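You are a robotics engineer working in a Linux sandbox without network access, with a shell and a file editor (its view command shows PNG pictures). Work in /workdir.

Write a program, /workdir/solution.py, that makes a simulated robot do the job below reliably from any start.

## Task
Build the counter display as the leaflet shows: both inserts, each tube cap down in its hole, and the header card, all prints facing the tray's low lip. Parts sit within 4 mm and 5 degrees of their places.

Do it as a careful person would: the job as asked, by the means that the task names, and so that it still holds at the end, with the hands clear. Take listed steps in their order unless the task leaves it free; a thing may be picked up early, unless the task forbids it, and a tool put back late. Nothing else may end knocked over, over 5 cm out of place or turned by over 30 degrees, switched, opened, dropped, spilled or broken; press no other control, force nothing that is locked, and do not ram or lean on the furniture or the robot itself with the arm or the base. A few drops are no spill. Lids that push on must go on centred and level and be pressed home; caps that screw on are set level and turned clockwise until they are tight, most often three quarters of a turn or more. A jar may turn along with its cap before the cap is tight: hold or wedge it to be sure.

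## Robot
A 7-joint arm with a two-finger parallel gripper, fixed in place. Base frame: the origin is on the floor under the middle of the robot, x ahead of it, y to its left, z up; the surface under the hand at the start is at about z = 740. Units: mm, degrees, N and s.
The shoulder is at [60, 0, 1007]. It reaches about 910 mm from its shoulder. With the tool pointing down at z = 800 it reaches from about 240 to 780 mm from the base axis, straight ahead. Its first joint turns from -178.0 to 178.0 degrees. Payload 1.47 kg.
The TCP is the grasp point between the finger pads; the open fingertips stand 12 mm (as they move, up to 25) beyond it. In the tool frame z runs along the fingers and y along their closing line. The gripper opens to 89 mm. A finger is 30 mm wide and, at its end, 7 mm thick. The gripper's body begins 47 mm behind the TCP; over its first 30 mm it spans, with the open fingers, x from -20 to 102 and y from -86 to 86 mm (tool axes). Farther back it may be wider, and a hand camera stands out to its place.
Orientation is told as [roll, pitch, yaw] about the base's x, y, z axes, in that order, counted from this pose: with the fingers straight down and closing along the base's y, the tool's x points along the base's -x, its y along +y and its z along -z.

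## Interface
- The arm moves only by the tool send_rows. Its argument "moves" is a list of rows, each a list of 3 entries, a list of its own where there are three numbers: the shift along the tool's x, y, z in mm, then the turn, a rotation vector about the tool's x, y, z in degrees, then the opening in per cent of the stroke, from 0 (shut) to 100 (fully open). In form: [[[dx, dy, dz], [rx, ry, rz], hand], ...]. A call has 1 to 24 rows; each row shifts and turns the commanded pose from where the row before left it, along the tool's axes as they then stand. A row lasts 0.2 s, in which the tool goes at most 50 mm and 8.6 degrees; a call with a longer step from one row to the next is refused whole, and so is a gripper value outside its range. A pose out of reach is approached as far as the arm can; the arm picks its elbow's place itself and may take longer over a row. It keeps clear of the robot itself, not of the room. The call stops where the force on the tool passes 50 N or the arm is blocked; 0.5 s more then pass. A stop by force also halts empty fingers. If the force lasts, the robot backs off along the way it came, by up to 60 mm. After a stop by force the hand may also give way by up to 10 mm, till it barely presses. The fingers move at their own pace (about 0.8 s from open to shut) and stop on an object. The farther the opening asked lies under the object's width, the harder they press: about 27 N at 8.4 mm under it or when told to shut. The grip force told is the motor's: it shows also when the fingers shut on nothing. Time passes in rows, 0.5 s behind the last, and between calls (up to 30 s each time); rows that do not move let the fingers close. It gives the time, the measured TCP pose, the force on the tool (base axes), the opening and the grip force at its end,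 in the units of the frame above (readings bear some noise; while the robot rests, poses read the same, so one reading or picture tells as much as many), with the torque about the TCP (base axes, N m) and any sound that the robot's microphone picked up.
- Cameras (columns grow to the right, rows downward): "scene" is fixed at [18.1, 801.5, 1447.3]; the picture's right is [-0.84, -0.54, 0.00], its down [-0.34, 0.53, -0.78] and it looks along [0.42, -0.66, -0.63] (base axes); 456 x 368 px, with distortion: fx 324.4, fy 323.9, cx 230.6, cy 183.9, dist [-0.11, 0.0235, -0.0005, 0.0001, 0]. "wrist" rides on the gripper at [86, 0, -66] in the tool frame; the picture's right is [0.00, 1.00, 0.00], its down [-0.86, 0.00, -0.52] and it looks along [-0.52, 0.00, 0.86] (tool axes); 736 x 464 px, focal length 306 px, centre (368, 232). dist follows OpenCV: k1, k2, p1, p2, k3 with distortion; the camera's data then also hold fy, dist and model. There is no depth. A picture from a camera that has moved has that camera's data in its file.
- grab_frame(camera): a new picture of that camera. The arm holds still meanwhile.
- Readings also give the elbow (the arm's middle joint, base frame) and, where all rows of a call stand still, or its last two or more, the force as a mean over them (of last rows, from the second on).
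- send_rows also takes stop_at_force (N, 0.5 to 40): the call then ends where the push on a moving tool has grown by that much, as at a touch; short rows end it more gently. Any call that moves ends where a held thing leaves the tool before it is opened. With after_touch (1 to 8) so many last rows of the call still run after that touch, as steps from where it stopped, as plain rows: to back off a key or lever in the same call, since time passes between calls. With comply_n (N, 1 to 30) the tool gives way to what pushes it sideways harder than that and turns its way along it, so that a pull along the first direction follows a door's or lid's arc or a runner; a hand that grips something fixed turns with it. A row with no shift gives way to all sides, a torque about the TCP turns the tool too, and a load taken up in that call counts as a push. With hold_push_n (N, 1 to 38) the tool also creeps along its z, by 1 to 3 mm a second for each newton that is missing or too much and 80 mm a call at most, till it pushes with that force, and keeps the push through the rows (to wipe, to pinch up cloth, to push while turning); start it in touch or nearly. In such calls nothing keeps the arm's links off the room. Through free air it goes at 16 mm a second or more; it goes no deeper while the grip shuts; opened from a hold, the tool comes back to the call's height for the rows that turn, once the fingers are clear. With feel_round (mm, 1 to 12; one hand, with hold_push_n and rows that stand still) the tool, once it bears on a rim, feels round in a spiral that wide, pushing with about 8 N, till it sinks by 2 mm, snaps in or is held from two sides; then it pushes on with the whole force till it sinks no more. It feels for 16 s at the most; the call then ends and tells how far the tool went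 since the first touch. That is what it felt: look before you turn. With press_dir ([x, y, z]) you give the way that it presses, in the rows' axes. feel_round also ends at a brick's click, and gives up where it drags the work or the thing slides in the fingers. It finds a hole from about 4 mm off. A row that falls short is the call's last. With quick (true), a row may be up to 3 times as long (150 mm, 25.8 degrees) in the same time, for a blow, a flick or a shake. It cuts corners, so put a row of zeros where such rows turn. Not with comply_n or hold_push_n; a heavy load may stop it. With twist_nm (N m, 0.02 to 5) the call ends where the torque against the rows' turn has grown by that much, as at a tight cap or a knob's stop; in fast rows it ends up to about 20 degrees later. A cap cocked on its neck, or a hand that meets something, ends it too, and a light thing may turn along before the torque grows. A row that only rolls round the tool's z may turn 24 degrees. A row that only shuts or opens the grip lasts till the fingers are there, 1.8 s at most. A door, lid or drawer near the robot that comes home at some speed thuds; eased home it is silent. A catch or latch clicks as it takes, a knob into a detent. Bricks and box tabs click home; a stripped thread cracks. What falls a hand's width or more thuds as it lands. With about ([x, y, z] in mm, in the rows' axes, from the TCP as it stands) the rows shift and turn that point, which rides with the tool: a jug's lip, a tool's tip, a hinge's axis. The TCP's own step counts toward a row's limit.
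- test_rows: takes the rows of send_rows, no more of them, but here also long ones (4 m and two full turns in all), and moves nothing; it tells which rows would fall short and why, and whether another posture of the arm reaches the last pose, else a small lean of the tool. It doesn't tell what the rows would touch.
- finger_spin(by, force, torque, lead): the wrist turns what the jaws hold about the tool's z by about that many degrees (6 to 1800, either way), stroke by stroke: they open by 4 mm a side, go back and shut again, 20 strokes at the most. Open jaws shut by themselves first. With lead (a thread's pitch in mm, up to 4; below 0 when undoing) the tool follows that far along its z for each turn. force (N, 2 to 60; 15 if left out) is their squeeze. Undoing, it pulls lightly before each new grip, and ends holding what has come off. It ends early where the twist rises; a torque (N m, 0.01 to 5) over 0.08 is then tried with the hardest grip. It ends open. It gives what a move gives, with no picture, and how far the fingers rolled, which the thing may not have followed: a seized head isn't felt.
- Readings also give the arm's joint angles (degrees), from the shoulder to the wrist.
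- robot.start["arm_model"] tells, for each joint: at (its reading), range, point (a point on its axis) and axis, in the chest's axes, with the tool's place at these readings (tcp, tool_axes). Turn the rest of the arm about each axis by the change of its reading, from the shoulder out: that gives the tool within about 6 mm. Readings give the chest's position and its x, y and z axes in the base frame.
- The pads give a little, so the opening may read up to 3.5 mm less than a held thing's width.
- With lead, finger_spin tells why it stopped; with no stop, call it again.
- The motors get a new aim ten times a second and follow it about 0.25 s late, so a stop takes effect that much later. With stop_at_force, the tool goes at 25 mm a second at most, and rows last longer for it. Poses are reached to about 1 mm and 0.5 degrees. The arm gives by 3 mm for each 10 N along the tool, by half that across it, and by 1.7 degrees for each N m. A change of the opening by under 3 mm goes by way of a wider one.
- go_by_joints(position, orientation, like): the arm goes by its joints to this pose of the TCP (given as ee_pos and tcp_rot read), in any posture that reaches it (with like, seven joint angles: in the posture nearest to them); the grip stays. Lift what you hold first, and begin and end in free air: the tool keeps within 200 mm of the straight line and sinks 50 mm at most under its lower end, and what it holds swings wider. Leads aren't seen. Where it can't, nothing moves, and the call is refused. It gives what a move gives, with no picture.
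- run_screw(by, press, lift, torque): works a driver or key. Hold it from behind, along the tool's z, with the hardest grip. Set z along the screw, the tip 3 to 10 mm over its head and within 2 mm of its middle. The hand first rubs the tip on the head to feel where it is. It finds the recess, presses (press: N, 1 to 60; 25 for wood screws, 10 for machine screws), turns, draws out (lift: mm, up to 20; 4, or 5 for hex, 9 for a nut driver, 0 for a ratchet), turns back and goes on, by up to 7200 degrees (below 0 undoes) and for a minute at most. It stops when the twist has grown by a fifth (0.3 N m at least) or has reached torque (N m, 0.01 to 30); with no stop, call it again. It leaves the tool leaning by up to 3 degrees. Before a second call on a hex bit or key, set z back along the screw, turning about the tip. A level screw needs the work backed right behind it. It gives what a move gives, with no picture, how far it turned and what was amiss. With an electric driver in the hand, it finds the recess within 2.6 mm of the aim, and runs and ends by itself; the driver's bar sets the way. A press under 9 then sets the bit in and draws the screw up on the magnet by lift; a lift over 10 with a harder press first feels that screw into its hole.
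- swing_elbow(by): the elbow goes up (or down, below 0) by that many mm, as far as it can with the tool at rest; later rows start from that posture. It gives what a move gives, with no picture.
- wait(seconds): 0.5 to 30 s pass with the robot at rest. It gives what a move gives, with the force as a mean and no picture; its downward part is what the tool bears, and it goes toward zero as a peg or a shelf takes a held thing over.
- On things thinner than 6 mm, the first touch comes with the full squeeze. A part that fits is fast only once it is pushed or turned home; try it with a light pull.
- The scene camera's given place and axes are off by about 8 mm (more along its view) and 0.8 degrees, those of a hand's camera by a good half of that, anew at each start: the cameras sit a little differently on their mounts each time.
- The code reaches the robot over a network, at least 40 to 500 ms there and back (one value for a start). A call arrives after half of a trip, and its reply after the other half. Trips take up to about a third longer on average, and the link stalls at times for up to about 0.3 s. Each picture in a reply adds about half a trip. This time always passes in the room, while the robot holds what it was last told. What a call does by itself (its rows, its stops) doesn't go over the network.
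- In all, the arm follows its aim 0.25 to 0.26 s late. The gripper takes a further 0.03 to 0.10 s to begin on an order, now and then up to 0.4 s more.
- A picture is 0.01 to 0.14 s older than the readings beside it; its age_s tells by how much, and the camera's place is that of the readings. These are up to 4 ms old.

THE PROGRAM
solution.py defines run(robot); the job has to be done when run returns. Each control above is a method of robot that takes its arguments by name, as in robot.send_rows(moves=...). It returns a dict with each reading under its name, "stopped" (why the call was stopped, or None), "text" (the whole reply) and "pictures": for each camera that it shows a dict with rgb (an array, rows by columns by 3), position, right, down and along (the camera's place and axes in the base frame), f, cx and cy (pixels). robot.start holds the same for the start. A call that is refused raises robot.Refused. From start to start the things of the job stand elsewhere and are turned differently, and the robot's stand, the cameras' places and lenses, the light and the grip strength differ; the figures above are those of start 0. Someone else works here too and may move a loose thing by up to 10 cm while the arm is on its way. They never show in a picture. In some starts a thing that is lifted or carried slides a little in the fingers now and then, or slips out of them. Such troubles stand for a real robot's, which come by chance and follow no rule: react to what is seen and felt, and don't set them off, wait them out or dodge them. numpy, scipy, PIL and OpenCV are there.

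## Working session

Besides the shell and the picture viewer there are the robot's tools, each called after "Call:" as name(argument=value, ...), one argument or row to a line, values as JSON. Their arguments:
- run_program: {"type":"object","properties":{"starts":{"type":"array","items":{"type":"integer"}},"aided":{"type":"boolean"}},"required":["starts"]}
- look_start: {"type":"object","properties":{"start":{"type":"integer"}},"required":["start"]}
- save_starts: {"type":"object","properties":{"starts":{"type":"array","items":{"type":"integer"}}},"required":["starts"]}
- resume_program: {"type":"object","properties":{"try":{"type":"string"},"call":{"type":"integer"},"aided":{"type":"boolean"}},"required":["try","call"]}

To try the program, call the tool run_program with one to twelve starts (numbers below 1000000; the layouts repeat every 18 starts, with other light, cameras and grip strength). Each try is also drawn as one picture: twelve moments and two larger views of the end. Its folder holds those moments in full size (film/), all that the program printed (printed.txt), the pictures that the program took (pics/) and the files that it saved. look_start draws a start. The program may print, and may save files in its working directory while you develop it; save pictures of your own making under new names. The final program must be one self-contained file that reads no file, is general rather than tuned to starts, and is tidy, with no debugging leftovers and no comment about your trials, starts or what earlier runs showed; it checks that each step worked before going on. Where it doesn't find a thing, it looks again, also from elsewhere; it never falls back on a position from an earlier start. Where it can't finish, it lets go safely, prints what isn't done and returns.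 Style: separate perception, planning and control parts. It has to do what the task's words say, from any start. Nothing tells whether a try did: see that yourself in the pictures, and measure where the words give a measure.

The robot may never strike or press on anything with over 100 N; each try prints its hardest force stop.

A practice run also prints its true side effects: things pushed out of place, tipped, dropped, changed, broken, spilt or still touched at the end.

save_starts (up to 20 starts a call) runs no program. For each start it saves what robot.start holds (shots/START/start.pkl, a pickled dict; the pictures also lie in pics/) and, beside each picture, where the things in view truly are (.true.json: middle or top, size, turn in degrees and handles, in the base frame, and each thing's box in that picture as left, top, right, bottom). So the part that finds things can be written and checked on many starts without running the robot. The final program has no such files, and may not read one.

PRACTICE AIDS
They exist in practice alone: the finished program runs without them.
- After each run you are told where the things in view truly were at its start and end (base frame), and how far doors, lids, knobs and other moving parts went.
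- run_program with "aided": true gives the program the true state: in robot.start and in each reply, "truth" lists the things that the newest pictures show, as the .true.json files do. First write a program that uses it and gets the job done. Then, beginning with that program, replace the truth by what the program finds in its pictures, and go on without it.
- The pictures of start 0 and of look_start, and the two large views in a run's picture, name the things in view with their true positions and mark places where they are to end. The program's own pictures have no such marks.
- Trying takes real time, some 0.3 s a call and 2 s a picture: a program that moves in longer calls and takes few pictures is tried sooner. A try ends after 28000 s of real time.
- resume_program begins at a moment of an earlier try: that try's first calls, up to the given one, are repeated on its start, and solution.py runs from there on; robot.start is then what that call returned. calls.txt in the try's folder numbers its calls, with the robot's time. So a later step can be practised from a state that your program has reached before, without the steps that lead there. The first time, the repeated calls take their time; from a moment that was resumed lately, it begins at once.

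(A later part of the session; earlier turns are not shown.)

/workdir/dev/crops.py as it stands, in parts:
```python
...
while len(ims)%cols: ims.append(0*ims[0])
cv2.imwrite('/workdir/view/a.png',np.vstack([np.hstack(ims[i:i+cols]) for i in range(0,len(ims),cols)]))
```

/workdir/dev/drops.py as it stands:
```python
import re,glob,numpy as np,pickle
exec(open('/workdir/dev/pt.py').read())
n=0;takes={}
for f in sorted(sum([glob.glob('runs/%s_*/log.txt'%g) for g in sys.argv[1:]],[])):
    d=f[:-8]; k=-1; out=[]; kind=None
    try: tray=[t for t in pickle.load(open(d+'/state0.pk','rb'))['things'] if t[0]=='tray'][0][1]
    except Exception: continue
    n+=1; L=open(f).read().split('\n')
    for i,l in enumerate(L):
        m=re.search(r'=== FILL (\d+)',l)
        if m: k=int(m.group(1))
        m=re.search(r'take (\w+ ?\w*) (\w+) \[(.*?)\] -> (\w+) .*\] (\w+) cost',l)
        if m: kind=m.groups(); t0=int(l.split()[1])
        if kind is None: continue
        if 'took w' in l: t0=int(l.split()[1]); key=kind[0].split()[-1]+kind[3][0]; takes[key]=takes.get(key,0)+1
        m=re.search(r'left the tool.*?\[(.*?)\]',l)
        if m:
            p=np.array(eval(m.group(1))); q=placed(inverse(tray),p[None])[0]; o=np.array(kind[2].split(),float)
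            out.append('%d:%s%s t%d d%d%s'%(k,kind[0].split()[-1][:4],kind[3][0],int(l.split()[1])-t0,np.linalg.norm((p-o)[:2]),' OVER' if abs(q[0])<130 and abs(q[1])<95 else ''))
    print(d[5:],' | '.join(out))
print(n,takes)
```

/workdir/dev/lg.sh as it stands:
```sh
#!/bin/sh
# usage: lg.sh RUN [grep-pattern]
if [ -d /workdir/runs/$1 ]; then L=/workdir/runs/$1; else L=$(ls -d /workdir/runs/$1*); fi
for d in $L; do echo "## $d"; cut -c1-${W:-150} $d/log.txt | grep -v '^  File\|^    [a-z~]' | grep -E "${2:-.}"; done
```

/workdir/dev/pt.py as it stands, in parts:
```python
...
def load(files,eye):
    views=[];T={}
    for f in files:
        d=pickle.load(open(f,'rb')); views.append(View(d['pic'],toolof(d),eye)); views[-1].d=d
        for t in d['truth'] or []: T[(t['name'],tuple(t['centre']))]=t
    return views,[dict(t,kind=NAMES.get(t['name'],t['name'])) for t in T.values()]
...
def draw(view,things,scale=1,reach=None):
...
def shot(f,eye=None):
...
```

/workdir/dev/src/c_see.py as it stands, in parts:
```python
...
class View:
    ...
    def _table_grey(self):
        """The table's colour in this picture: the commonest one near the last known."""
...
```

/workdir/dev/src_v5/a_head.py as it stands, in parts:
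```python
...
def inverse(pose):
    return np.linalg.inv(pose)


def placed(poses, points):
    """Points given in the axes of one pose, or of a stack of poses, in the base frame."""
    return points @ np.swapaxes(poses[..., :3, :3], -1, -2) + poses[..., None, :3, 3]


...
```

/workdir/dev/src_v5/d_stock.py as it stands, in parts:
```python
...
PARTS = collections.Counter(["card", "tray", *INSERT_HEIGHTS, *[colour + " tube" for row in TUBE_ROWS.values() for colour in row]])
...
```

Call:
run_program(
  starts=[54,55,56,57,58,59,60,61,62,63,64,65],
  aided=true,
)

```text
start 54: the program ran to its end; ended at 810 s after 535 calls; force stops 0; side effects: none; picture: runs/034_start54/film.png
truly, at the start (base frame, mm): display tray middle [526.0, 145.0, 759.0], turned 89.0 degrees; tall display insert middle [532.0, 418.0, 767.0], turned 97.0 degrees; low display insert middle [425.0, 373.0, 756.0], turned -92.0 degrees; header card middle [622.0, -160.0, 848.0], turned -130.0 degrees; body cream travel tube middle [368.0, 531.0, 748.0], turned -82.0 degrees; body cream travel tube middle [312.0, -141.0, 748.0], turned -85.0 degrees; foot balm travel tube middle [309.0, 340.0, 748.0], turned -90.0 degrees; foot balm travel tube middle [406.0, -322.0, 748.0], turned -64.0 degrees; foot balm travel tube middle [370.0, -8.0, 748.0], turned -85.0 degrees; hand cream travel tube middle [321.0, 442.0, 748.0], turned -92.0 degrees; hand cream travel tube middle [323.0, -220.0, 748.0], turned -78.0 degrees; hand cream travel tube middle [288.0, 200.0, 748.0], turned -103.0 degrees
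truly, at the end (base frame, mm): display tray middle [525.0, 144.0, 759.0], turned 89.0 degrees; tall display insert middle [499.0, 145.0, 771.0], turned 89.0 degrees; low display insert middle [556.0, 143.0, 760.0], turned -91.0 degrees; header card middle [464.0, 146.0, 844.0], turned 89.0 degrees; body cream travel tube middle [498.0, 123.0, 830.0], turned 89.0 degrees; body cream travel tube middle [498.0, 76.0, 830.0], turned 89.0 degrees; foot balm travel tube middle [501.0, 216.0, 830.0], turned 89.0 degrees; foot balm travel tube middle [555.0, 73.0, 808.0], turned 89.0 degrees; foot balm travel tube middle [500.0, 170.0, 830.0], turned 89.0 degrees; hand cream travel tube middle [557.0, 167.0, 808.0], turned 89.0 degrees; hand cream travel tube middle [559.0, 214.0, 808.0], turned 89.0 degrees; hand cream travel tube middle [556.0, 120.0, 808.0], turned 89.0 degrees; display leaflet middle [749.0, 293.0, 873.0], turned -81.0 degrees
[] troubles 0 finds 0 misfits 0
calls 535 pics 63 sim 810 real 585 cpu 43  END card [2.5, 0.0, 2.0] rest [2.4, 0.0, 0.0]

start 55: the program ran to its end; ended at 1072 s after 614 calls; force stops 0; side effects: none; picture: runs/034_start55/film.png
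truly, at the start (base frame, mm): display tray middle [490.0, 58.0, 759.0], turned -180.0 degrees; tall display insert middle [679.0, 194.0, 767.0], turned -177.0 degrees; low display insert middle [650.0, 477.0, 756.0], turned -45.0 degrees; header card middle [776.0, -182.0, 848.0], turned -109.0 degrees; body cream travel tube middle [445.0, 466.0, 748.0], turned -97.0 degrees; body cream travel tube middle [534.0, -137.0, 748.0], turned -81.0 degrees; foot balm travel tube middle [463.0, 342.0, 748.0], turned -87.0 degrees; foot balm travel tube middle [563.0, -285.0, 748.0], turned -90.0 degrees; foot balm travel tube middle [521.0, -57.0, 748.0], turned -85.0 degrees; hand cream travel tube middle [587.0, 295.0, 748.0], turned -128.0 degrees; hand cream travel tube middle [443.0, -231.0, 748.0], turned -119.0 degrees; hand cream travel tube middle [456.0, 261.0, 748.0], turned -63.0 degrees
truly, at the end (base frame, mm): display tray middle [491.0, 58.0, 759.0], turned -180.0 degrees; tall display insert middle [492.0, 32.0, 771.0], turned -180.0 degrees; low display insert middle [491.0, 90.0, 760.0], turned 0.0 degrees; header card middle [492.0, -1.0, 844.0], turned -180.0 degrees; body cream travel tube middle [562.0, 32.0, 830.0], turned -179.0 degrees; body cream travel tube middle [516.0, 32.0, 830.0], turned -180.0 degrees; foot balm travel tube middle [469.0, 32.0, 830.0], turned -179.0 degrees; foot balm travel tube middle [561.0, 91.0, 808.0], turned -180.0 degrees; foot balm travel tube middle [422.0, 31.0, 830.0], turned -180.0 degrees; hand cream travel tube middle [467.0, 91.0, 808.0], turned -180.0 degrees; hand cream travel tube middle [515.0, 90.0, 808.0], turned -180.0 degrees; hand cream travel tube middle [420.0, 90.0, 808.0], turned -180.0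 degrees
[] troubles 1 finds 1 misfits 0
calls 614 pics 73 sim 1072 real 725 cpu 59  END card [1.0, 0.0, 0.0] rest [2.3, 1.0, 0.0]

start 56: the program ran to its end; ended at 1053 s after 662 calls; force stops 0; side effects: none; picture: runs/034_start56/film.png
truly, at the start (base frame, mm): display tray middle [635.0, 79.0, 759.0], turned 100.0 degrees; tall display insert middle [730.0, 349.0, 767.0], turned 101.0 degrees; low display insert middle [606.0, 310.0, 756.0], turned -74.0 degrees; header card middle [594.0, -248.0, 848.0], turned -99.0 degrees; body cream travel tube middle [543.0, 479.0, 748.0], turned -89.0 degrees; body cream travel tube middle [434.0, -193.0, 748.0], turned -97.0 degrees; foot balm travel tube middle [437.0, 269.0, 748.0], turned -92.0 degrees; foot balm travel tube middle [440.0, -358.0, 748.0], turned -120.0 degrees; foot balm travel tube middle [441.0, -76.0, 748.0], turned -103.0 degrees; hand cream travel tube middle [464.0, 331.0, 748.0], turned -91.0 degrees; hand cream travel tube middle [482.0, -265.0, 748.0], turned -97.0 degrees; hand cream travel tube middle [458.0, 150.0, 748.0], turned -60.0 degrees; slotted block middle [597.0, -249.0, 757.0], turned -99.0 degrees
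truly, at the end (base frame, mm): display tray middle [635.0, 78.0, 759.0], turned 100.0 degrees; tall display insert middle [610.0, 74.0, 771.0], turned -80.0 degrees; low display insert middle [665.0, 84.0, 760.0], turned -80.0 degrees; header card middle [577.0, 69.0, 844.0], turned 100.0 degrees; body cream travel tube middle [622.0, 4.0, 830.0], turned 100.0 degrees; body cream travel tube middle [614.0, 50.0, 830.0], turned 101.0 degrees; foot balm travel tube middle [607.0, 97.0, 830.0], turned 100.0 degrees; foot balm travel tube middle [677.0, 14.0, 808.0], turned 100.0 degrees; foot balm travel tube middle [597.0, 143.0, 830.0], turned 100.0 degrees; hand cream travel tube middle [661.0, 108.0, 808.0], turned 100.0 degrees; hand cream travel tube middle [669.0, 60.0, 808.0], turned 100.0 degrees; hand cream travel tube middle [653.0, 154.0, 808.0], turned 100.0 degrees
[] troubles 2 finds 2 misfits 0
calls 662 pics 81 sim 1053 real 736 cpu 69  END card [1.2, 0.0, 0.0] rest [1.6, 1.0, 0.0]

start 57: the program ran to its end; ended at 2111 s after 1172 calls; force stops 0; side effects: none; picture: runs/034_start57/film.png
truly, at the start (base frame, mm): display tray middle [622.0, 218.0, 759.0], turned -79.0 degrees; tall display insert middle [711.0, 469.0, 767.0], turned -69.0 degrees; low display insert middle [572.0, 551.0, 756.0], turned 73.0 degrees; header card middle [753.0, -16.0, 848.0], turned -101.0 degrees; body cream travel tube middle [446.0, 608.0, 748.0], turned -98.0 degrees; body cream travel tube middle [496.0, -30.0, 748.0], turned -84.0 degrees; foot balm travel tube middle [430.0, 430.0, 748.0], turned -105.0 degrees; foot balm travel tube middle [472.0, -212.0, 748.0], turned -100.0 degrees; foot balm travel tube middle [500.0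, 49.0, 748.0], turned -103.0 degrees; hand cream travel tube middle [429.0, 507.0, 748.0], turned -76.0 degrees; hand cream travel tube middle [443.0, -111.0, 748.0], turned -72.0 degrees; hand cream travel tube middle [434.0, 312.0, 748.0], turned -61.0 degrees
truly, at the end (base frame, mm): display tray middle [623.0, 218.0, 759.0], turned -78.0 degrees; tall display insert middle [648.0, 223.0, 771.0], turned 102.0 degrees; low display insert middle [593.0, 213.0, 760.0], turned -78.0 degrees; header card middle [682.0, 231.0, 844.0], turned -78.0 degrees; body cream travel tube middle [644.0, 247.0, 830.0], turned -78.0 degrees; body cream travel tube middle [633.0, 293.0, 830.0], turned -78.0 degrees; foot balm travel tube middle [662.0, 155.0, 830.0], turned -78.0 degrees; foot balm travel tube middle [577.0, 283.0, 808.0], turned -77.0 degrees; foot balm travel tube middle [652.0, 202.0, 830.0], turned -79.0 degrees; hand cream travel tube middle [588.0, 236.0, 808.0], turned -78.0 degrees; hand cream travel tube middle [598.0, 191.0, 808.0], turned -78.0 degrees; hand cream travel tube middle [608.0, 145.0, 808.0], turned -78.0 degrees; display leaflet middle [937.0, 300.0, 873.0], turned -95.0 degrees; slotted block middle [763.0, -17.0, 757.0], turned -101.0 degrees
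[] troubles 7 finds 17 misfits 0
calls 1172 pics 197 sim 2111 real 1452 cpu 216  END card [1.8, 0.0, 1.0] rest [2.7, 1.0, 0.0]

start 58: the program ran to its end; ended at 1120 s after 610 calls; force stops 0; side effects: none; picture: runs/034_start58/film.png
truly, at the start (base frame, mm): display tray middle [552.0, 208.0, 759.0], turned 101.0 degrees; tall display insert middle [565.0, 435.0, 767.0], turned -92.0 degrees; low display insert middle [485.0, 445.0, 756.0], turned -91.0 degrees; header card middle [614.0, -45.0, 848.0], turned -85.0 degrees; body cream travel tube middle [353.0, 565.0, 748.0], turned -103.0 degrees; body cream travel tube middle [484.0, -3.0, 748.0], turned -77.0 degrees; foot balm travel tube middle [378.0, 375.0, 748.0], turned -94.0 degrees; foot balm travel tube middle [431.0, -253.0, 748.0], turned -79.0 degrees; foot balm travel tube middle [334.0, 58.0, 748.0], turned -100.0 degrees; hand cream travel tube middle [362.0, 470.0, 748.0], turned -94.0 degrees; hand cream travel tube middle [444.0, -94.0, 748.0], turned -115.0 degrees; hand cream travel tube middle [349.0, 228.0, 748.0], turned -74.0 degrees; slotted block middle [617.0, -45.0, 757.0], turned -85.0 degrees
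truly, at the end (base frame, mm): display tray middle [552.0, 208.0, 759.0], turned 101.0 degrees; tall display insert middle [526.0, 203.0, 771.0], turned -79.0 degrees; low display insert middle [582.0, 213.0, 760.0], turned -79.0 degrees; header card middle [494.0, 196.0, 844.0], turned 100.0 degrees; body cream travel tube middle [530.0, 180.0, 830.0], turned 101.0 degrees; body cream travel tube middle [539.0, 134.0, 830.0], turned 100.0 degrees; foot balm travel tube middle [512.0, 273.0, 830.0], turned 101.0 degrees; foot balm travel tube middle [594.0, 145.0, 808.0], turned 101.0 degrees; foot balm travel tube middle [520.0, 226.0, 830.0], turned 100.0 degrees; hand cream travel tube middle [570.0, 283.0, 808.0], turned 101.0 degrees; hand cream travel tube middle [578.0, 237.0, 808.0], turned 101.0 degrees; hand cream travel tube middle [585.0, 190.0, 808.0], turned 100.0 degrees; display leaflet middle [789.0, 350.0, 873.0], turned -84.0 degrees
[] troubles 1 finds 1 misfits 0
calls 610 pics 70 sim 1120 real 721 cpu 57  END card [0.9, 1.0, 0.0] rest [2.7, 1.0, 0.0]

start 59: the program ran to its end; ended at 968 s after 632 calls; force stops 0; side effects: none; picture: runs/034_start59/film.png
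truly, at the start (base frame, mm): display tray middle [498.0, 141.0, 759.0], turned -28.0 degrees; tall display insert middle [578.0, 474.0, 767.0], turned -84.0 degrees; low display insert middle [476.0, 383.0, 756.0], turned -96.0 degrees; header card middle [494.0, -116.0, 848.0], turned -90.0 degrees; body cream travel tube middle [369.0, 535.0, 748.0], turned -96.0 degrees; body cream travel tube middle [366.0, -88.0, 748.0], turned -85.0 degrees; foot balm travel tube middle [363.0, 383.0, 748.0], turned -87.0 degrees; foot balm travel tube middle [427.0, -285.0, 748.0], turned -108.0 degrees; foot balm travel tube middle [361.0, -9.0, 748.0], turned -95.0 degrees; hand cream travel tube middle [345.0, 464.0, 748.0], turned -104.0 degrees; hand cream travel tube middle [352.0, -198.0, 748.0], turned -92.0 degrees; hand cream travel tube middle [338.0, 295.0, 748.0], turned -110.0 degrees; slotted block middle [497.0, -116.0, 757.0], turned -90.0 degrees
truly, at the end (base frame, mm): display tray middle [500.0, 142.0, 759.0], turned -27.0 degrees; tall display insert middle [511.0, 165.0, 771.0], turned -27.0 degrees; low display insert middle [486.0, 115.0, 760.0], turned -28.0 degrees; header card middle [526.0, 192.0, 844.0], turned -27.0 degrees; body cream travel tube middle [491.0, 176.0, 830.0], turned -27.0 degrees; body cream travel tube middle [449.0, 197.0, 830.0], turned -28.0 degrees; foot balm travel tube middle [574.0, 133.0, 830.0], turned -27.0 degrees; foot balm travel tube middle [424.0, 147.0, 808.0], turned -28.0 degrees; foot balm travel tube middle [532.0, 154.0, 830.0], turned -27.0 degrees; hand cream travel tube middle [547.0, 83.0, 808.0], turned -28.0 degrees; hand cream travel tube middle [506.0, 104.0, 808.0], turned -28.0 degrees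; hand cream travel tube middle [466.0, 126.0, 808.0], turned -27.0 degrees; display leaflet middle [773.0, 399.0, 873.0], turned -86.0 degrees
[] troubles 1 finds 1 misfits 0
calls 632 pics 72 sim 967 real 687 cpu 63  END card [2.4, 0.0, 2.0] rest [1.8, 1.0, 0.0]

start 60: the program ran to its end; ended at 1327 s after 816 calls; force stops 0; side effects: none; picture: runs/034_start60/film.png
truly, at the start (base frame, mm): display tray middle [559.0, 149.0, 759.0], turned -112.0 degrees; tall display insert middle [601.0, 387.0, 767.0], turned 115.0 degrees; low display insert middle [464.0, 401.0, 756.0], turned -105.0 degrees; header card middle [464.0, -135.0, 848.0], turned -90.0 degrees; body cream travel tube middle [432.0, 573.0, 748.0], turned -88.0 degrees; body cream travel tube middle [346.0, -87.0, 748.0], turned -99.0 degrees; foot balm travel tube middle [318.0, 378.0, 748.0], turned -97.0 degrees; foot balm travel tube middle [348.0, -266.0, 748.0], turned -90.0 degrees; foot balm travel tube middle [326.0, 96.0, 748.0], turned -121.0 degrees; hand cream travel tube middle [322.0, 469.0, 748.0], turned -77.0 degrees; hand cream travel tube middle [359.0, -182.0, 748.0], turned -92.0 degrees; hand cream travel tube middle [317.0, 218.0, 748.0], turned -105.0 degrees
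truly, at the end (base frame, mm): display tray middle [560.0, 149.0, 759.0], turned -113.0 degrees; tall display insert middle [584.0, 139.0, 771.0], turned 67.0 degrees; low display insert middle [532.0, 161.0, 760.0], turned -113.0 degrees; header card middle [613.0, 128.0, 844.0], turned -113.0 degrees; body cream travel tube middle [612.0, 204.0, 830.0], turned -112.0 degrees; body cream travel tube middle [594.0, 161.0, 830.0], turned -113.0 degrees; foot balm travel tube middle [575.0, 118.0, 830.0], turned -112.0 degrees; foot balm travel tube middle [559.0, 226.0, 808.0], turned -113.0 degrees; foot balm travel tube middle [558.0, 75.0, 830.0], turned -113.0 degrees; hand cream travel tube middle [542.0, 183.0, 808.0], turned -113.0 degrees; hand cream travel tube middle [523.0, 140.0, 808.0], turned -113.0 degrees; hand cream travel tube middle [505.0, 96.0, 808.0], turned -113.0 degrees; display leaflet middle [805.0, 280.0, 873.0], turned -89.0 degrees; slotted block middle [467.0, -135.0, 757.0], turned -90.0 degrees
[] troubles 7 finds 6 misfits 0
calls 816 pics 100 sim 1327 real 911 cpu 119  END card [2.2, 0.0, 1.0] rest [2.4, 1.0, 0.0]

start 61: the program ran to its end; ended at 904 s after 609 calls; force stops 0; side effects: none; picture: runs/034_start61/film.png
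truly, at the start (base frame, mm): display tray middle [526.0, 82.0, 759.0], turned 164.0 degrees; tall display insert middle [601.0, 305.0, 767.0], turned -88.0 degrees; low display insert middle [554.0, 538.0, 756.0], turned 98.0 degrees; header card middle [716.0, -153.0, 848.0], turned -91.0 degrees; body cream travel tube middle [405.0, 515.0, 748.0], turned -86.0 degrees; body cream travel tube middle [434.0, -144.0, 748.0], turned -82.0 degrees; foot balm travel tube middle [424.0, 338.0, 748.0], turned -84.0 degrees; foot balm travel tube middle [431.0, -293.0, 748.0], turned -89.0 degrees; foot balm travel tube middle [404.0, -64.0, 748.0], turned -96.0 degrees; hand cream travel tube middle [412.0, 424.0, 748.0], turned -87.0 degrees; hand cream travel tube middle [414.0, -231.0, 748.0], turned -92.0 degrees; hand cream travel tube middle [444.0, 235.0, 748.0], turned -90.0 degrees
truly, at the end (base frame, mm): display tray middle [527.0, 82.0, 759.0], turned 163.0 degrees; tall display insert middle [519.0, 57.0, 771.0], turned 163.0 degrees; low display insert middle [537.0, 112.0, 760.0], turned 163.0 degrees; header card middle [509.0, 26.0, 844.0], turned 163.0 degrees; body cream travel tube middle [586.0, 36.0, 830.0], turned 164.0 degrees; body cream travel tube middle [542.0, 49.0, 830.0], turned 163.0 degrees; foot balm travel tube middle [497.0, 62.0, 830.0], turned 163.0 degrees; foot balm travel tube middle [606.0, 91.0, 808.0], turned 163.0 degrees; foot balm travel tube middle [453.0, 77.0, 830.0], turned 164.0 degrees; hand cream travel tube middle [516.0, 118.0, 808.0], turned 164.0 degrees; hand cream travel tube middle [561.0, 105.0, 808.0], turned 163.0 degrees; hand cream travel tube middle [469.0, 132.0, 808.0], turned 164.0 degrees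; slotted block middle [719.0, -153.0, 757.0], turned -91.0 degrees
[] troubles 3 finds 3 misfits 0
calls 609 pics 81 sim 904 real 642 cpu 55  END card [0.8, 0.0, 0.0] rest [2.7, 1.0, 0.0]

start 62: the program ran to its end; ended at 1253 s after 774 calls; force stops 0; side effects: none; picture: runs/034_start62/film.png
truly, at the start (base frame, mm): display tray middle [660.0, 84.0, 759.0], turned 88.0 degrees; tall display insert middle [740.0, 408.0, 767.0], turned 88.0 degrees; low display insert middle [650.0, 321.0, 756.0], turned 99.0 degrees; header card middle [717.0, -153.0, 848.0], turned -83.0 degrees; body cream travel tube middle [571.0, 477.0, 748.0], turned -106.0 degrees; body cream travel tube middle [554.0, -135.0, 748.0], turned -97.0 degrees; foot balm travel tube middle [506.0, 339.0, 748.0], turned -94.0 degrees; foot balm travel tube middle [504.0, -318.0, 748.0], turned -116.0 degrees; foot balm travel tube middle [516.0, 63.0, 748.0], turned -91.0 degrees; hand cream travel tube middle [509.0, 400.0, 748.0], turned -92.0 degrees; hand cream travel tube middle [592.0, -217.0, 748.0], turned -60.0 degrees; hand cream travel tube middle [508.0, 213.0, 748.0], turned -118.0 degrees
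truly, at the end (base frame, mm): display tray middle [658.0, 85.0, 759.0], turned 88.0 degrees; tall display insert middle [632.0, 86.0, 771.0], turned 88.0 degrees; low display insert middle [689.0, 84.0, 760.0], turned 89.0 degrees; header card middle [596.0, 87.0, 844.0], turned 88.0 degrees; body cream travel tube middle [631.0, 64.0, 830.0], turned 88.0 degrees; body cream travel tube middle [630.0, 16.0, 830.0], turned 88.0 degrees; foot balm travel tube middle [635.0, 157.0, 830.0], turned 88.0 degrees; foot balm travel tube middle [688.0, 14.0, 808.0], turned 89.0 degrees; foot balm travel tube middle [633.0, 111.0, 830.0], turned 88.0 degrees; hand cream travel tube middle [691.0, 155.0, 808.0], turned 89.0 degrees; hand cream travel tube middle [689.0, 61.0, 808.0], turned 89.0 degrees; hand cream travel tube middle [690.0, 107.0, 808.0], turned 89.0 degrees; slotted block middle [720.0, -153.0, 757.0], turned -84.0 degrees
[] troubles 4 finds 3 misfits 0
calls 774 pics 91 sim 1253 real 904 cpu 126  END card [3.3, 0.0, 2.0] rest [1.8, 1.0, 0.0]

start 63: the program ran to its end; ended at 847 s after 601 calls; force stops 0; side effects: none; picture: runs/034_start63/film.png
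truly, at the start (base frame, mm): display tray middle [516.0, 209.0, 759.0], turned 21.0 degrees; tall display insert middle [664.0, 458.0, 767.0], turned -99.0 degrees; low display insert middle [563.0, 567.0, 756.0], turned -83.0 degrees; header card middle [617.0, -57.0, 848.0], turned -101.0 degrees; body cream travel tube middle [400.0, 599.0, 748.0], turned -97.0 degrees; body cream travel tube middle [424.0, -33.0, 748.0], turned -78.0 degrees; foot balm travel tube middle [400.0, 425.0, 748.0], turned -91.0 degrees; foot balm travel tube middle [461.0, -209.0, 748.0], turned -100.0 degrees; foot balm travel tube middle [447.0, 65.0, 748.0], turned -85.0 degrees; hand cream travel tube middle [448.0, 523.0, 748.0], turned -98.0 degrees; hand cream travel tube middle [472.0, -130.0, 748.0], turned -89.0 degrees; hand cream travel tube middle [430.0, 348.0, 748.0], turned -92.0 degrees; slotted block middle [620.0, -58.0, 757.0], turned -101.0 degrees
truly, at the end (base frame, mm): display tray middle [516.0, 210.0, 759.0], turned 21.0 degrees; tall display insert middle [508.0, 233.0, 771.0], turned 21.0 degrees; low display insert middle [529.0, 180.0, 760.0], turned 21.0 degrees; header card middle [493.0, 267.0, 844.0], turned 21.0 degrees; body cream travel tube middle [487.0, 225.0, 830.0], turned 21.0 degrees; body cream travel tube middle [442.0, 206.0, 830.0], turned 21.0 degrees; foot balm travel tube middle [573.0, 259.0, 830.0], turned 21.0 degrees; foot balm travel tube middle [463.0, 155.0, 808.0], turned 21.0 degrees; foot balm travel tube middle [530.0, 241.0, 830.0], turned 21.0 degrees; hand cream travel tube middle [595.0, 204.0, 808.0], turned 21.0 degrees; hand cream travel tube middle [551.0, 188.0, 808.0], turned 21.0 degrees; hand cream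 travel tube middle [508.0, 172.0, 808.0], turned 21.0 degrees; display leaflet middle [854.0, 358.0, 873.0], turned -89.0 degrees
[] troubles 0 finds 0 misfits 0
calls 601 pics 71 sim 847 real 641 cpu 59  END card [2.9, 0.0, 2.0] rest [2.9, 0.0, 0.0]

start 64: the program ran to its end; ended at 938 s after 626 calls; force stops 0; side effects: none; picture: runs/034_start64/film.png
truly, at the start (base frame, mm): display tray middle [614.0, 148.0, 759.0], turned 176.0 degrees; tall display insert middle [745.0, 378.0, 767.0], turned 93.0 degrees; low display insert middle [635.0, 501.0, 756.0], turned -92.0 degrees; header card middle [730.0, -160.0, 848.0], turned -103.0 degrees; body cream travel tube middle [491.0, 563.0, 748.0], turned -91.0 degrees; body cream travel tube middle [479.0, -91.0, 748.0], turned -100.0 degrees; foot balm travel tube middle [494.0, 372.0, 748.0], turned -96.0 degrees; foot balm travel tube middle [613.0, -287.0, 748.0], turned -59.0 degrees; foot balm travel tube middle [628.0, 1.0, 748.0], turned -89.0 degrees; hand cream travel tube middle [503.0, 478.0, 748.0], turned -103.0 degrees; hand cream travel tube middle [565.0, -201.0, 748.0], turned -91.0 degrees; hand cream travel tube middle [533.0, 304.0, 748.0], turned -97.0 degrees
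truly, at the end (base frame, mm): display tray middle [614.0, 147.0, 759.0], turned 176.0 degrees; tall display insert middle [612.0, 121.0, 771.0], turned 176.0 degrees; low display insert middle [617.0, 177.0, 760.0], turned -4.0 degrees; header card middle [608.0, 91.0, 844.0], turned 175.0 degrees; body cream travel tube middle [682.0, 115.0, 830.0], turned 175.0 degrees; body cream travel tube middle [636.0, 119.0, 830.0], turned 176.0 degrees; foot balm travel tube middle [589.0, 123.0, 830.0], turned 176.0 degrees; foot balm travel tube middle [688.0, 171.0, 808.0], turned 176.0 degrees; foot balm travel tube middle [542.0, 127.0, 830.0], turned 176.0 degrees; hand cream travel tube middle [594.0, 179.0, 808.0], turned 176.0 degrees; hand cream travel tube middle [642.0, 175.0, 808.0], turned 176.0 degrees; hand cream travel tube middle [547.0, 182.0, 808.0], turned 176.0 degrees; display leaflet middle [957.0, 205.0, 873.0], turned -80.0 degrees; slotted block middle [741.0, -162.0, 757.0], turned -103.0 degrees
[] troubles 0 finds 0 misfits 0
calls 626 pics 72 sim 938 real 671 cpu 59  END card [3.2, 1.0, 1.0] rest [2.8, 1.0, 0.0]

start 65: the program ran to its end; ended at 1360 s after 845 calls; force stops 0; side effects: none; picture: runs/034_start65/film.png
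truly, at the start (base frame, mm): display tray middle [699.0, 79.0, 759.0], turned 91.0 degrees; tall display insert middle [679.0, 330.0, 767.0], turned -84.0 degrees; low display insert middle [588.0, 328.0, 756.0], turned -94.0 degrees; header card middle [631.0, -195.0, 848.0], turned -97.0 degrees; body cream travel tube middle [562.0, 483.0, 748.0], turned -96.0 degrees; body cream travel tube middle [512.0, -186.0, 748.0], turned -87.0 degrees; foot balm travel tube middle [471.0, 281.0, 748.0], turned -81.0 degrees; foot balm travel tube middle [553.0, -349.0, 748.0], turned -64.0 degrees; foot balm travel tube middle [510.0, -112.0, 748.0], turned -78.0 degrees; hand cream travel tube middle [474.0, 385.0, 748.0], turned -111.0 degrees; hand cream travel tube middle [482.0, -260.0, 748.0], turned -105.0 degrees; hand cream travel tube middle [544.0, 108.0, 748.0], turned -83.0 degrees
truly, at the end (base frame, mm): display tray middle [698.0, 79.0, 759.0], turned 90.0 degrees; tall display insert middle [672.0, 79.0, 771.0], turned -90.0 degrees; low display insert middle [728.0, 79.0, 760.0], turned -90.0 degrees; header card middle [641.0, 78.0, 844.0], turned 90.0 degrees; body cream travel tube middle [672.0, 56.0, 830.0], turned 90.0 degrees; body cream travel tube middle [672.0, 9.0, 830.0], turned 90.0 degrees; foot balm travel tube middle [671.0, 149.0, 830.0], turned 90.0 degrees; foot balm travel tube middle [729.0, 9.0, 808.0], turned 90.0 degrees; foot balm travel tube middle [672.0, 102.0, 830.0], turned 90.0 degrees; hand cream travel tube middle [727.0, 150.0, 808.0], turned 90.0 degrees; hand cream travel tube middle [727.0, 104.0, 808.0], turned 90.0 degrees; hand cream travel tube middle [727.0, 56.0, 808.0], turned 90.0 degrees; display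 leaflet middle [915.0, 251.0, 873.0], turned -85.0 degrees
[] troubles 5 finds 5 misfits 0
calls 845 pics 101 sim 1360 real 937 cpu 115  END card [2.0, 0.0, 1.0] rest [2.7, 0.0, 0.0]
```

```bash
cd /workdir; W=165 dev/lg.sh 034_start57 'FILL|TROUBLE|FIND|found|MISSED|left the|SHORT|REFUSED|STRAIGHT|DRAG|take .*askew|False' | cut -c1-165
```

```text
## /workdir/runs/034_start57
  44    86 === FILL 0 tall insert [ 0.  25.3  4. ]
  94   166 === FILL 1 low insert [  0.  -31.2   4. ]
 125   216 === FILL 2 pink tube [70.5  0.  36. ]
 136   237    stop: stopped in row 20: the held thing left the tool; the commanded pose is now the measured one [455.9, 84.8, 835.4] [-1.0, 1.4, -0.8] [-0.02, -0.04,
 136   237   TROUBLE the arm was stopped
 138   241 FIND pink tube [456.9  83.1 748.2]
 142   249   MISSED p023 [('green tube', array([433., 313., 748.])), ('pink tube', array([430., 431., 748.]))]
 146   255   MISSED p024 [('green tube', array([ 442., -111.,  748.]))]
 162   289   MISSED p028 [('cream tube', array([445., 609., 748.])), ('green tube', array([429., 507., 748.]))]
 170   300   MISSED p030 [('card', array([754., -16., 848.])), ('cream tube', array([496., -30., 748.]))]
 178   312   MISSED p032 [('pink tube', array([ 472., -212.,  748.]))]
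 186   358   found True askew [612.3 653.5 790.2] err [   5.3  138.5 -113.8 -159.4] tilt 104
 186   358 FIND card [753.6 -16.3 848.1]
 232   438   found True upright [753.3 -16.4 848.1] err [ 0.3 -0.4  0.1  0.3] tilt 2
 232   438 FIND cream tube [496.  -30.  748.2]
 244   458   MISSED p048 [('card', array([753., -16., 848.]))]
 276   508   found False lying [496.  -30.  748.2] err [0.  0.  0.2 0.1] tilt 98
 276   508 FIND card [753.3 -16.4 848.1]
 322   597   found False upright [753.3 -16.4 848.1] err [ 0.3 -0.4  0.1  0.3] tilt 2
 322   597 FIND cream tube [445.4 608.8 748.2]
 368   676   found False lying [445.4 608.8 748.2] err [-0.6  0.8  0.2  0. ] tilt 98
 368   676 FIND pink tube [ 471.5 -212.3  748.2]
 429   820   found True lying [ 471.8 -212.3  748.2] err [-0.2 -0.3  0.2 -0.5] tilt 98
 429   820 FIND pink tube [430.  430.8 748.2]
 447   856   found True lying [430.2 430.  748.2] err [ 0.2  0.   0.2 -0.2] tilt 98
 447   856 FIND green tube [ 442.3 -110.9  748.2]
 463   889   found True lying [ 442.3 -110.7  748.2] err [-0.7  0.3  0.2  0.3] tilt 98
 463   889 FIND green tube [428.7 507.5 748.2]
 480   926   found True lying [429.1 507.  748.2] err [ 0.1 -0.   0.2 -0.3] tilt 98
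 480   926 FIND green tube [433.5 312.5 748.2]
 496   958   found True lying [433.7 312.2 748.2] err [-0.3  0.2  0.2 -0.3] tilt 98
 496   958 take pink tube askew [612.3 653.5 790.2] -> askew [577.7 426.8 794.2] anyhow cost 60/4/64
 506   980   TROUBLE the fingers missed the pink tube
 508   985 FIND pink tube [612.3 653.5 790.2]
 510   990    REFUSED go_by_joints it found no way there; nothing moved
 550  1055   found True lying [ 610.8 -239.5  748.2] err [-0.2 -0.5  0.2 -0.1] tilt 98
 595  1135 === FILL 3 pink tube [23.5  0.  36. ]
 640  1210 === FILL 4 cream tube [-23.5   0.   36. ]
 640  1210   TROUBLE it is lost
 642  1214 FIND cream tube [496.  -30.  748.2]
 658  1243   found True lying [496.2 -29.9 748.2] err [0.2 0.1 0.2 0.1] tilt 98
 658  1243 FIND cream tube [445.4 608.8 748.2]
 677  1287   found True lying [445.4 608.6 748.2] err [-0.6  0.6  0.2 -0.1] tilt 98
 688  1314    stop: stopped in row 1: the held thing left the tool; the commanded pose is now the measured one [425.4, 611.2, 839.9] [0.2, -0.7, 0.2] [-0.01, 0.02, 0
 688  1314   TROUBLE the arm was stopped
 690  1318 FIND cream tube [425.4 611.2 748.2]
 707  1353   found True lying [446.5 598.2 748.2] err [-0.5  0.2  0.2  0.4] tilt 98
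 769  1456 === FILL 5 cream tube [-70.5   0.   36. ]
 819  1536 === FILL 6 green tube [70.5  0.  14. ]
 863  1605 === FILL 7 green tube [23.5  0.  14. ]
 875  1628    stop: stopped in row 3: the held thing left the tool; the commanded pose is now the measured one [475.8, -56.7, 833.0] [-0.4, 1.1, 0.7] [-0.03, 0.01, 0
 875  1628   TROUBLE the arm was stopped
 877  1632 FIND green tube [476.2 -58.2 748.2]
 894  1665   found True lying [ 538.6 -155.9  748.2] err [-0.4  0.1  0.2  0.1] tilt 98
 939  1743 === FILL 8 green tube [-23.5   0.   14. ]
 970  1799    stop: stopped in row 10: the held thing left the tool; the commanded pose is now the measured one [582.3, 254.1, 907.1] [0.4, -0.8, 0.1] [0.08, 0.03, 0
 970  1799   TROUBLE the arm was stopped
 972  1804 FIND green tube [581.1 256.7 748.2]
 988  1832   found True upright [527.2 357.7 790.2] err [ 0.2 -0.3  0.2 -0. ] tilt 0
1023  1879 === FILL 9 pink tube [-70.5   0.   14. ]
1070  1958 === FILL 10 card [ 0.  58.7  4. ]
1080  1972 STRAIGHTEN cream tube err [-0.1 -0.7  0.2 -0.4] tilt 0
1090  1986 STRAIGHTEN green tube err [ 0.2 -1.3  0.2  0.3] tilt 0
1100  1999 STRAIGHTEN pink tube err [ 1.2 -0.7  0.2 -0.4] tilt 0
1110  2012 STRAIGHTEN cream tube err [ 1.4 -1.   0.2  0.6] tilt 0
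1110  2012   TROUBLE it is lost
1112  2016 FIND card [753.3 -16.4 848.1]
1129  2051   found True upright [753.5 -15.9 848.1] err [0.5 0.1 0.1 0.2] tilt 2
1172  2111   SHORT 6 [np.float64(24.0), np.float64(10.0), np.float64(6.0), np.float64(20.0), np.float64(35.0), np.float64(49.0)] [ 18.   53.    0.7  23.2  -0.6 103.8
```

```bash
cd /workdir; for s in 60 62 65; do W=150 dev/lg.sh 034_start$s 'TROUBLE|found|MISSED|SHORT|REFUSED|STRAIGHT|DRAG|take .*askew|False' ; done; python3 dev/drops.py 034; grep -h "SHORT\|REFUSED" runs/034*/log.txt runs/032*/log.txt | cut -c1-200
```

```text
## /workdir/runs/034_start60
 214   330   TROUBLE the arm was stopped
 232   363   found True lying [320.4 -56.3 748.6] err [-0.6  0.7  0.6 -0.1] tilt 98
 412   658   TROUBLE the green tube has shifted
 567   892   TROUBLE the arm was stopped
 582   917    REFUSED go_by_joints it found no way there; nothing moved
 585   919   found True lying [ 356.5 -162.3  748.6] err [ 0.5 -0.3  0.6  0.1] tilt 98
 597   946   TROUBLE the arm was stopped
 616   981   found True lying [ 351.2 -162.7  748.6] err [0.2 0.3 0.6 0.1] tilt 98
 628  1009   TROUBLE the arm was stopped
 646  1040   found True lying [ 300.9 -168.7  748.6] err [-0.1  0.3  0.6  0.4] tilt 98
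 676  1097   TROUBLE the arm was stopped
 680  1105    REFUSED go_by_joints it found no way there; nothing moved
 695  1129   found True lying [ 304.3 -226.6  748.6] err [0.3 0.4 0.6 0.4] tilt 98
 706  1153   TROUBLE the arm was stopped
 725  1186   found True lying [ 247.  -194.8  748.6] err [-1.   0.2  0.6 -0.1] tilt 98
## /workdir/runs/034_start62
  57   100   hold p012 False 0.56 [ 0.  0.  0.  0. -0.  0.] err [ 0.5  0.3  1.2 -0.5] tilt 0 w 54.8
 222   359   TROUBLE the table was not where it was expected
 228   367   TROUBLE the way of the cream tube has changed
 314   506   TROUBLE the arm was stopped
 332   534   found True askew [ 614.8 -124.9  755.9] err [-0.2  0.1  0.9 17.7] tilt 86
 332   534 take pink tube askew [ 614.8 -124.9  755.9] -> askew [ 554.  -103.3  760.5] anyhow cost 7/0/20
 365   589   found True askew [ 554.1 -103.   756.3] err [ 0.1 -0.   1.3 -9.1] tilt 86
 365   589 take pink tube askew [ 554.1 -103.   756.3] -> askew [ 554.  -103.3  760.7] anyhow cost 0/0/6
 376   610   TROUBLE the arm was stopped
 394   639   found True lying [552.5 -81.2 748.5] err [ 0.5 -0.2  0.5 -0.2] tilt 98
## /workdir/runs/034_start65
 145   249   TROUBLE the cream tube has left the fingers
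 163   280   found True lying [493.2  60.9 748.4] err [ 0.2 -0.1  0.4 -0.5] tilt 98
 457   764   TROUBLE the arm was stopped
 479   802   found True upright [524.8 -54.3 790.4] err [-0.2 -0.3  0.4  0.5] tilt 0
 561   919   TROUBLE the arm was stopped
 579   947   refit p068 low insert False 0.10 moved [0. 0. 0.] err [-0.5  0.2  0.4  0.4] tilt 0
 583   957   found True upright [520.8 118.4 790.4] err [-0.2 -0.6  0.4 -0.3] tilt 0
 594   971   TROUBLE the arm was stopped
 612  1000   found True upright [521.9 118.6 790.4] err [-0.1 -0.4  0.4 -0.3] tilt 0
 746  1206   TROUBLE the arm was stopped
 773  1256   found True upright [676.  237.9 790.4] err [ 0.  -0.1  0.4  0.8] tilt 0
 810  1303 STRAIGHTEN pink tube err [-0.6  0.9  0.4  0.4] tilt 0
 844  1355   refit p100 tall insert False 0.49 moved [0. 0. 0.] err [-0.1 -0.6  0.4  0.2] tilt 0
034_start54 
034_start55 6:tubeu t5 d27
034_start56 
034_start57 2:tubeu t5 d56 | 4:tubel t1 d20 | 7:tubeu t7 d63 | 8:tubeb t2 d201 OVER
034_start58 
034_start59 
034_start60 4:tubel t4 d63 | 9:tubeb t6 d171 | 9:tubel t1 d12 | 9:tubel t1 d12 | 9:tubeu t3 d75 | 9:tubeu t3 d30
034_start61 1:inseb t3 d272 | 5:tubeb t2 d217 OVER | 10:cardb t1 d26
034_start62 4:tubeb t1 d2 | 4:tubea t1 d25
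034_start63 
034_start64 
034_start65 2:tubeu t12 d34 | 6:tubeb t2 d2 | 7:tubeb t1 d1 | 7:tubeb t1 d1 | 9:tubeb t6 d233
12 {'insertb': 26, 'tubeu': 104, 'tubeb': 104, 'cardb': 13, 'tubel': 37, 'insertu': 8, 'tubea': 2}
 510   990    REFUSED go_by_joints it found no way there; nothing moved
1172  2111   SHORT 6 [np.float64(24.0), np.float64(10.0), np.float64(6.0), np.float64(20.0), np.float64(35.0), np.float64(49.0)] [ 18.   53.    0.7  23.2  -0.6 103.8  96.4] time_s: 2111.2
 582   917    REFUSED go_by_joints it found no way there; nothing moved
 680  1105    REFUSED go_by_joints it found no way there; nothing moved
 310   468   SHORT 10 [np.float64(45.0), np.float64(40.0), np.float64(36.0), np.float64(31.0), np.float64(26.0), np.float64(21.0), np.float64(17.0), np.float64(13.0), np.float64(10.0), np.float64(9.0)
 503   830    REFUSED go_by_joints it found no way there; nothing moved
```

```bash
cd /workdir; python3 - <<'E'
exec(open('/workdir/dev/pt.py').read())
ims=[]
for k in list(range(19,36))+[48,60,70,80,100]:
    v=shot('runs/034_start57/p%03d.pkl'%k); print(k,v._table_grey().round(),v.eye.grey.round(),np.median(v.rgb.reshape(-1,3),0).round(),end=' | ')
    if k in (22,23,24,28,30,48):
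        im=draw(v,[t for t in v.things if t.kind in PARTS]); cv2.putText(im,str(k),(4,14),0,0.5,(0,255,255),1); ims.append(im)
cv2.imwrite('view/a.png',np.vstack([np.hstack(ims[i:i+2]) for i in (0,2,4)]))
E
```

```text
19 [118. 121. 123.] [129. 132. 134.] [116. 113. 111.] | 20 [129. 132. 135.] [129. 132. 134.] [127. 123. 117.] | 21 [115. 117. 120.] [129. 132. 134.] [112. 112. 110.] | 22 [117. 119. 122.] [129. 132. 134.] [ 99.  99. 100.] | 23 [116. 118. 121.] [129. 132. 134.] [122. 116. 118.] | 24 [116. 119. 121.] [129. 132. 134.] [107.  88.  87.] | 25 [131. 132. 135.] [129. 132. 134.] [90. 59. 62.] | 26 [117. 120. 123.] [129. 132. 134.] [122. 121. 123.] | 27 [130. 133. 136.] [129. 132. 134.] [132. 125. 127.] | 28 [120. 123. 125.] [129. 132. 134.] [121. 111. 115.] | 29 [119. 122. 125.] [129. 132. 134.] [117. 108. 111.] | 30 [123. 125. 128.] [129. 132. 134.] [124. 112. 114.] | 31 [131. 134. 137.] [129. 132. 134.] [153. 139. 142.] | 32 [119. 122. 124.] [129. 132. 134.] [132. 106. 110.] | 33 [122. 125. 128.] [129. 132. 134.] [132. 121. 125.] | 34 [129. 132. 134.] [129. 132. 134.] [90. 81. 80.] | 35 [131. 134. 137.] [129. 132. 134.] [115. 108. 111.] | 48 [140. 142. 145.] [129. 132. 134.] [89. 57. 60.] | 60 [124. 127. 130.] [129. 132. 134.] [109. 105. 107.] | 70 [122. 125. 127.] [129. 132. 134.] [129. 130. 129.] | 80 [ 99. 101. 104.] [129. 132. 134.] [97. 91. 93.] | 100 [121. 123. 125.] [129. 132. 134.] [108. 110. 112.] | 
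```

View /workdir/view/a.png

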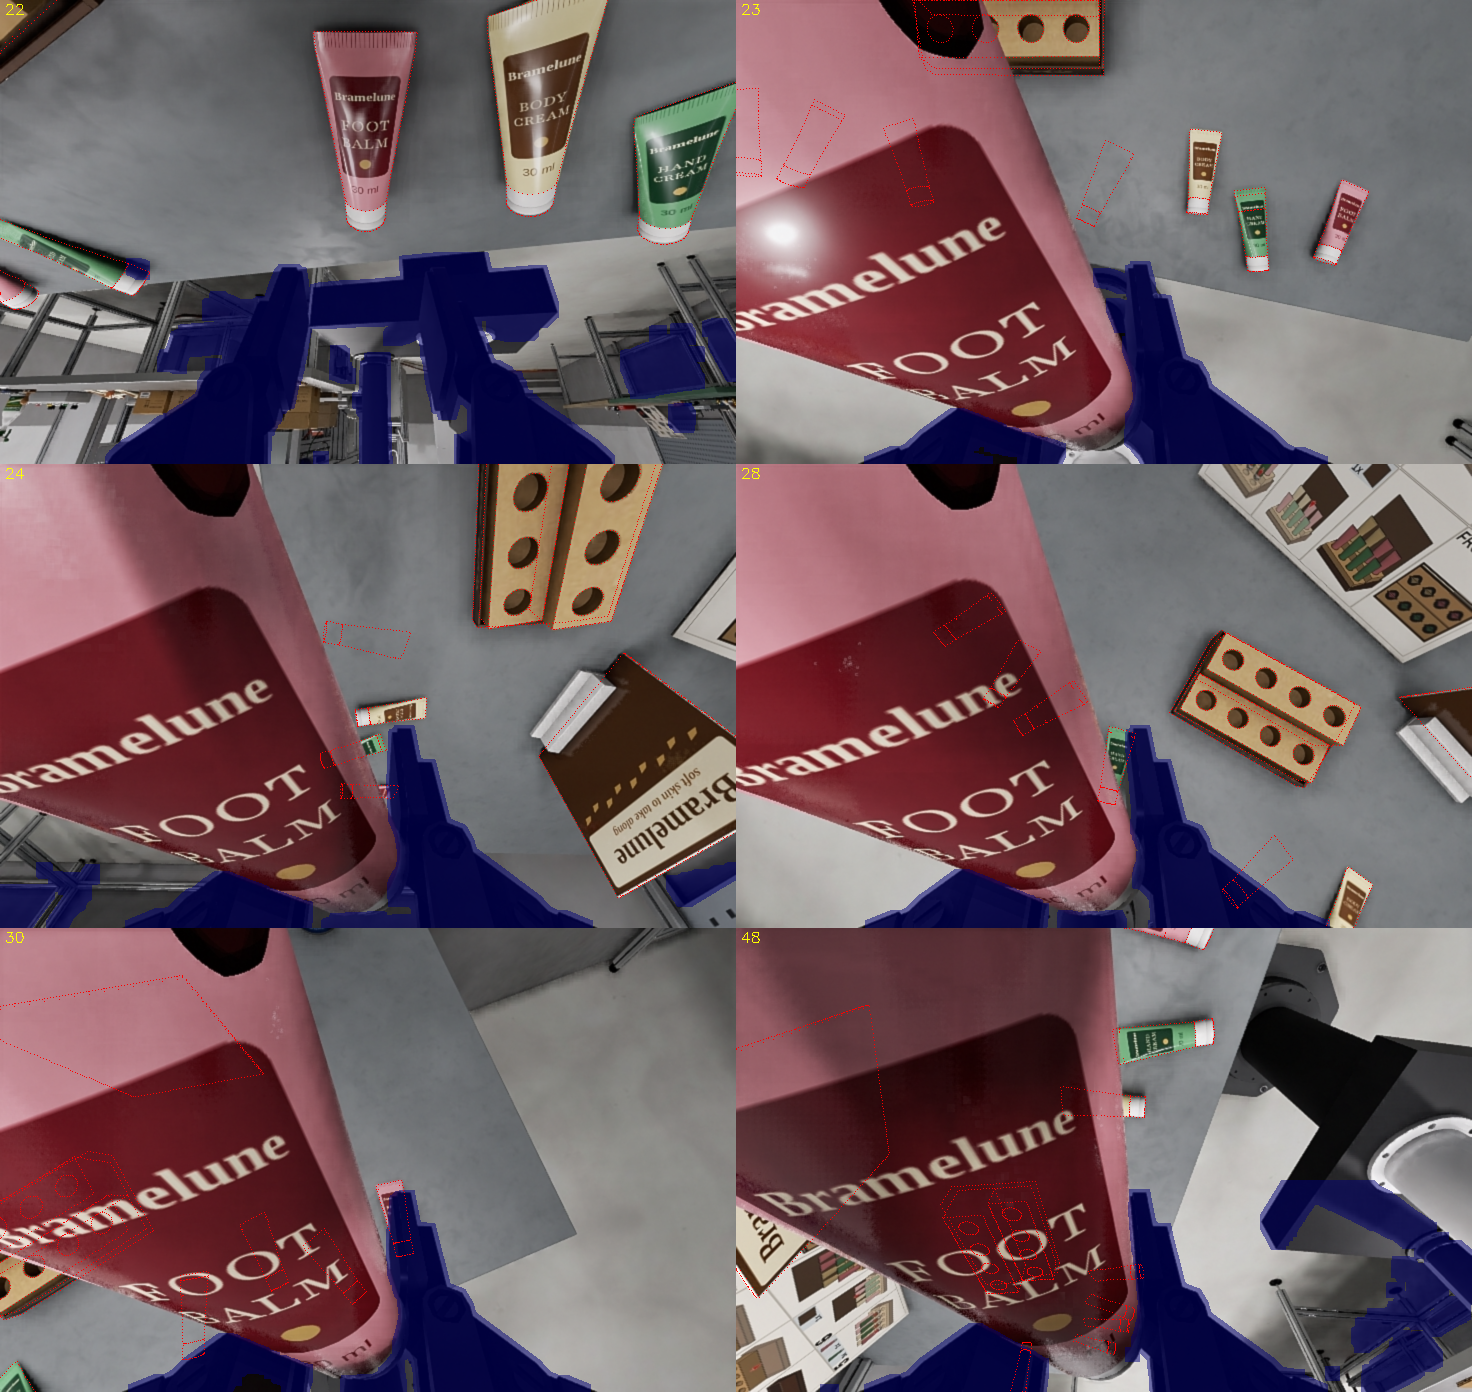

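```bash
cd /workdir; python3 - <<'E'
exec(open('/workdir/dev/pt.py').read())
last=None
for k in range(22,125):
    d=pickle.load(open('runs/034_start57/p%03d.pkl'%k,'rb'))
    t=[t for t in d['truth'] if t['kind']=='pink tube' and t['centre'][2]>800 and np.linalg.norm(t['centre']-d['tool'][:3,3])<150]
    s=(placed(inverse(d['tool']),np.array([t[0]['centre']]))[0].round().tolist() if t else None,d['width'])
    if last is None or (s[0] is None)!=(last[0] is None) or s[1]!=last[1] or (s[0] and np.linalg.norm(np.subtract(s[0],last[0]))>4): print(k,d['call'],s,d['tool'][:3,2].round(2),d['tool'][:3,3].round())
    last=s
E
W=220 dev/lg.sh 034_start57 | awk '/FILL 2/,/FIND card/' | head -12;  W=220 dev/lg.sh 034_start57 | awk '/take pink tube askew/,/FILL 3/' | head -12
```

```text
22 130 (None, 45.6) [-0.44  0.1  -0.89] [500.  49. 840.]
23 142 ([47.0, -11.0, -37.0], 21.3) [ 0.38  0.08 -0.92] [ 404.   72. 1026.]
31 174 ([47.0, -11.0, -37.0], 20.8) [ 0.47 -0.22 -0.85] [ 341. -131. 1074.]
51 256 ([47.0, -8.0, -36.0], 20.4) [ 0.47  0.43 -0.77] [ 430.  332. 1069.]
91 420 ([49.0, -5.0, -32.0], 19.7) [ 0.38 -0.07 -0.92] [ 419. -203.  874.]
93 429 (None, 19.6) [-0.37 -0.13 -0.92] [ 522. -195.  874.]
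110 501 (None, 35.7) [ 0.75  0.43 -0.5 ] [548. 617. 808.]
111 513 (None, 36.0) [ 0.1   0.57 -0.82] [ 594.  550. 1010.]
121 555 (None, 46.1) [-0.44  0.12 -0.89] [430. 431. 840.]
122 564 ([11.0, 0.0, 20.0], 29.8) [ 0.91 -0.24 -0.33] [456. 433. 832.]
123 575 (None, 29.8) [-0. -0. -1.] [478. 427. 893.]
124 584 ([-1.0, 0.0, 59.0], 5.9) [-0.  0. -1.] [662. 154. 929.]
 125   216 === FILL 2 pink tube [70.5  0.  36. ]
 125   216 take pink tube lying [499.7  48.5 748.2] -> upright [477.7 101.8 790.2] flanks cost 2/0/60
 130   224   refit p022 pink tube True 0.88 moved [-0.3 -0.   0.3] err [-0.5 -0.3  0.2  0.2] tilt 98
 135   232   took w 30.4
 136   237    stop: stopped in row 20: the held thing left the tool; the commanded pose is now the measured one [455.9, 84.8, 835.4] [-1.0, 1.4, -0.8] [-0.02, -0.04, 0.08] w 21.3
 136   237   TROUBLE the arm was stopped
 138   241 FIND pink tube [456.9  83.1 748.2]
 142   249   MISSED p023 [('green tube', array([433., 313., 748.])), ('pink tube', array([430., 431., 748.]))]
 146   255   MISSED p024 [('green tube', array([ 442., -111.,  748.]))]
 162   289   MISSED p028 [('cream tube', array([445., 609., 748.])), ('green tube', array([429., 507., 748.]))]
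 170   300   MISSED p030 [('card', array([754., -16., 848.])), ('cream tube', array([496., -30., 748.]))]
 178   312   MISSED p032 [('pink tube', array([ 472., -212.,  748.]))]
 496   958 take pink tube askew [612.3 653.5 790.2] -> askew [577.7 426.8 794.2] anyhow cost 60/4/64
 506   980   TROUBLE the fingers missed the pink tube
 508   985 FIND pink tube [612.3 653.5 790.2]
 510   990    REFUSED go_by_joints it found no way there; nothing moved
 550  1055   found True lying [ 610.8 -239.5  748.2] err [-0.2 -0.5  0.2 -0.1] tilt 98
 550  1055 take pink tube lying [430.2 430.  748.2] -> upright [477.7 426.8 790.2] flanks cost 2/0/60
 555  1071   refit p121 pink tube True 0.88 moved [-0.2 -0.   0.1] err [ 0.   0.1  0.2 -0.1] tilt 98
 560  1079   took w 30.3
 564  1087   hold p122 True 0.95 [ 0.2 -0.1 -0.3 -0.6 -0.1  0.2] err [-0.1  0.3 -1.1  0.2] tilt 0 w 29.8
 567  1093    stop: stopped in row 7: the force on the [456.3, 433.7, 786.0] [-0.4, 0.0, -0.4] [0.0, -0.01, -0.02] w 29.8
 569  1096 take pink tube upright [477.7 426.8 790.2] -> built [662.1 154.1 830.2] top cost 0/0/10
 575  1108   refit p123 pink tube True 0.67 moved [ 1.9 -0.  -2.6] err [ 0.6 -0.2  0.2 -2.7] tilt 0
```

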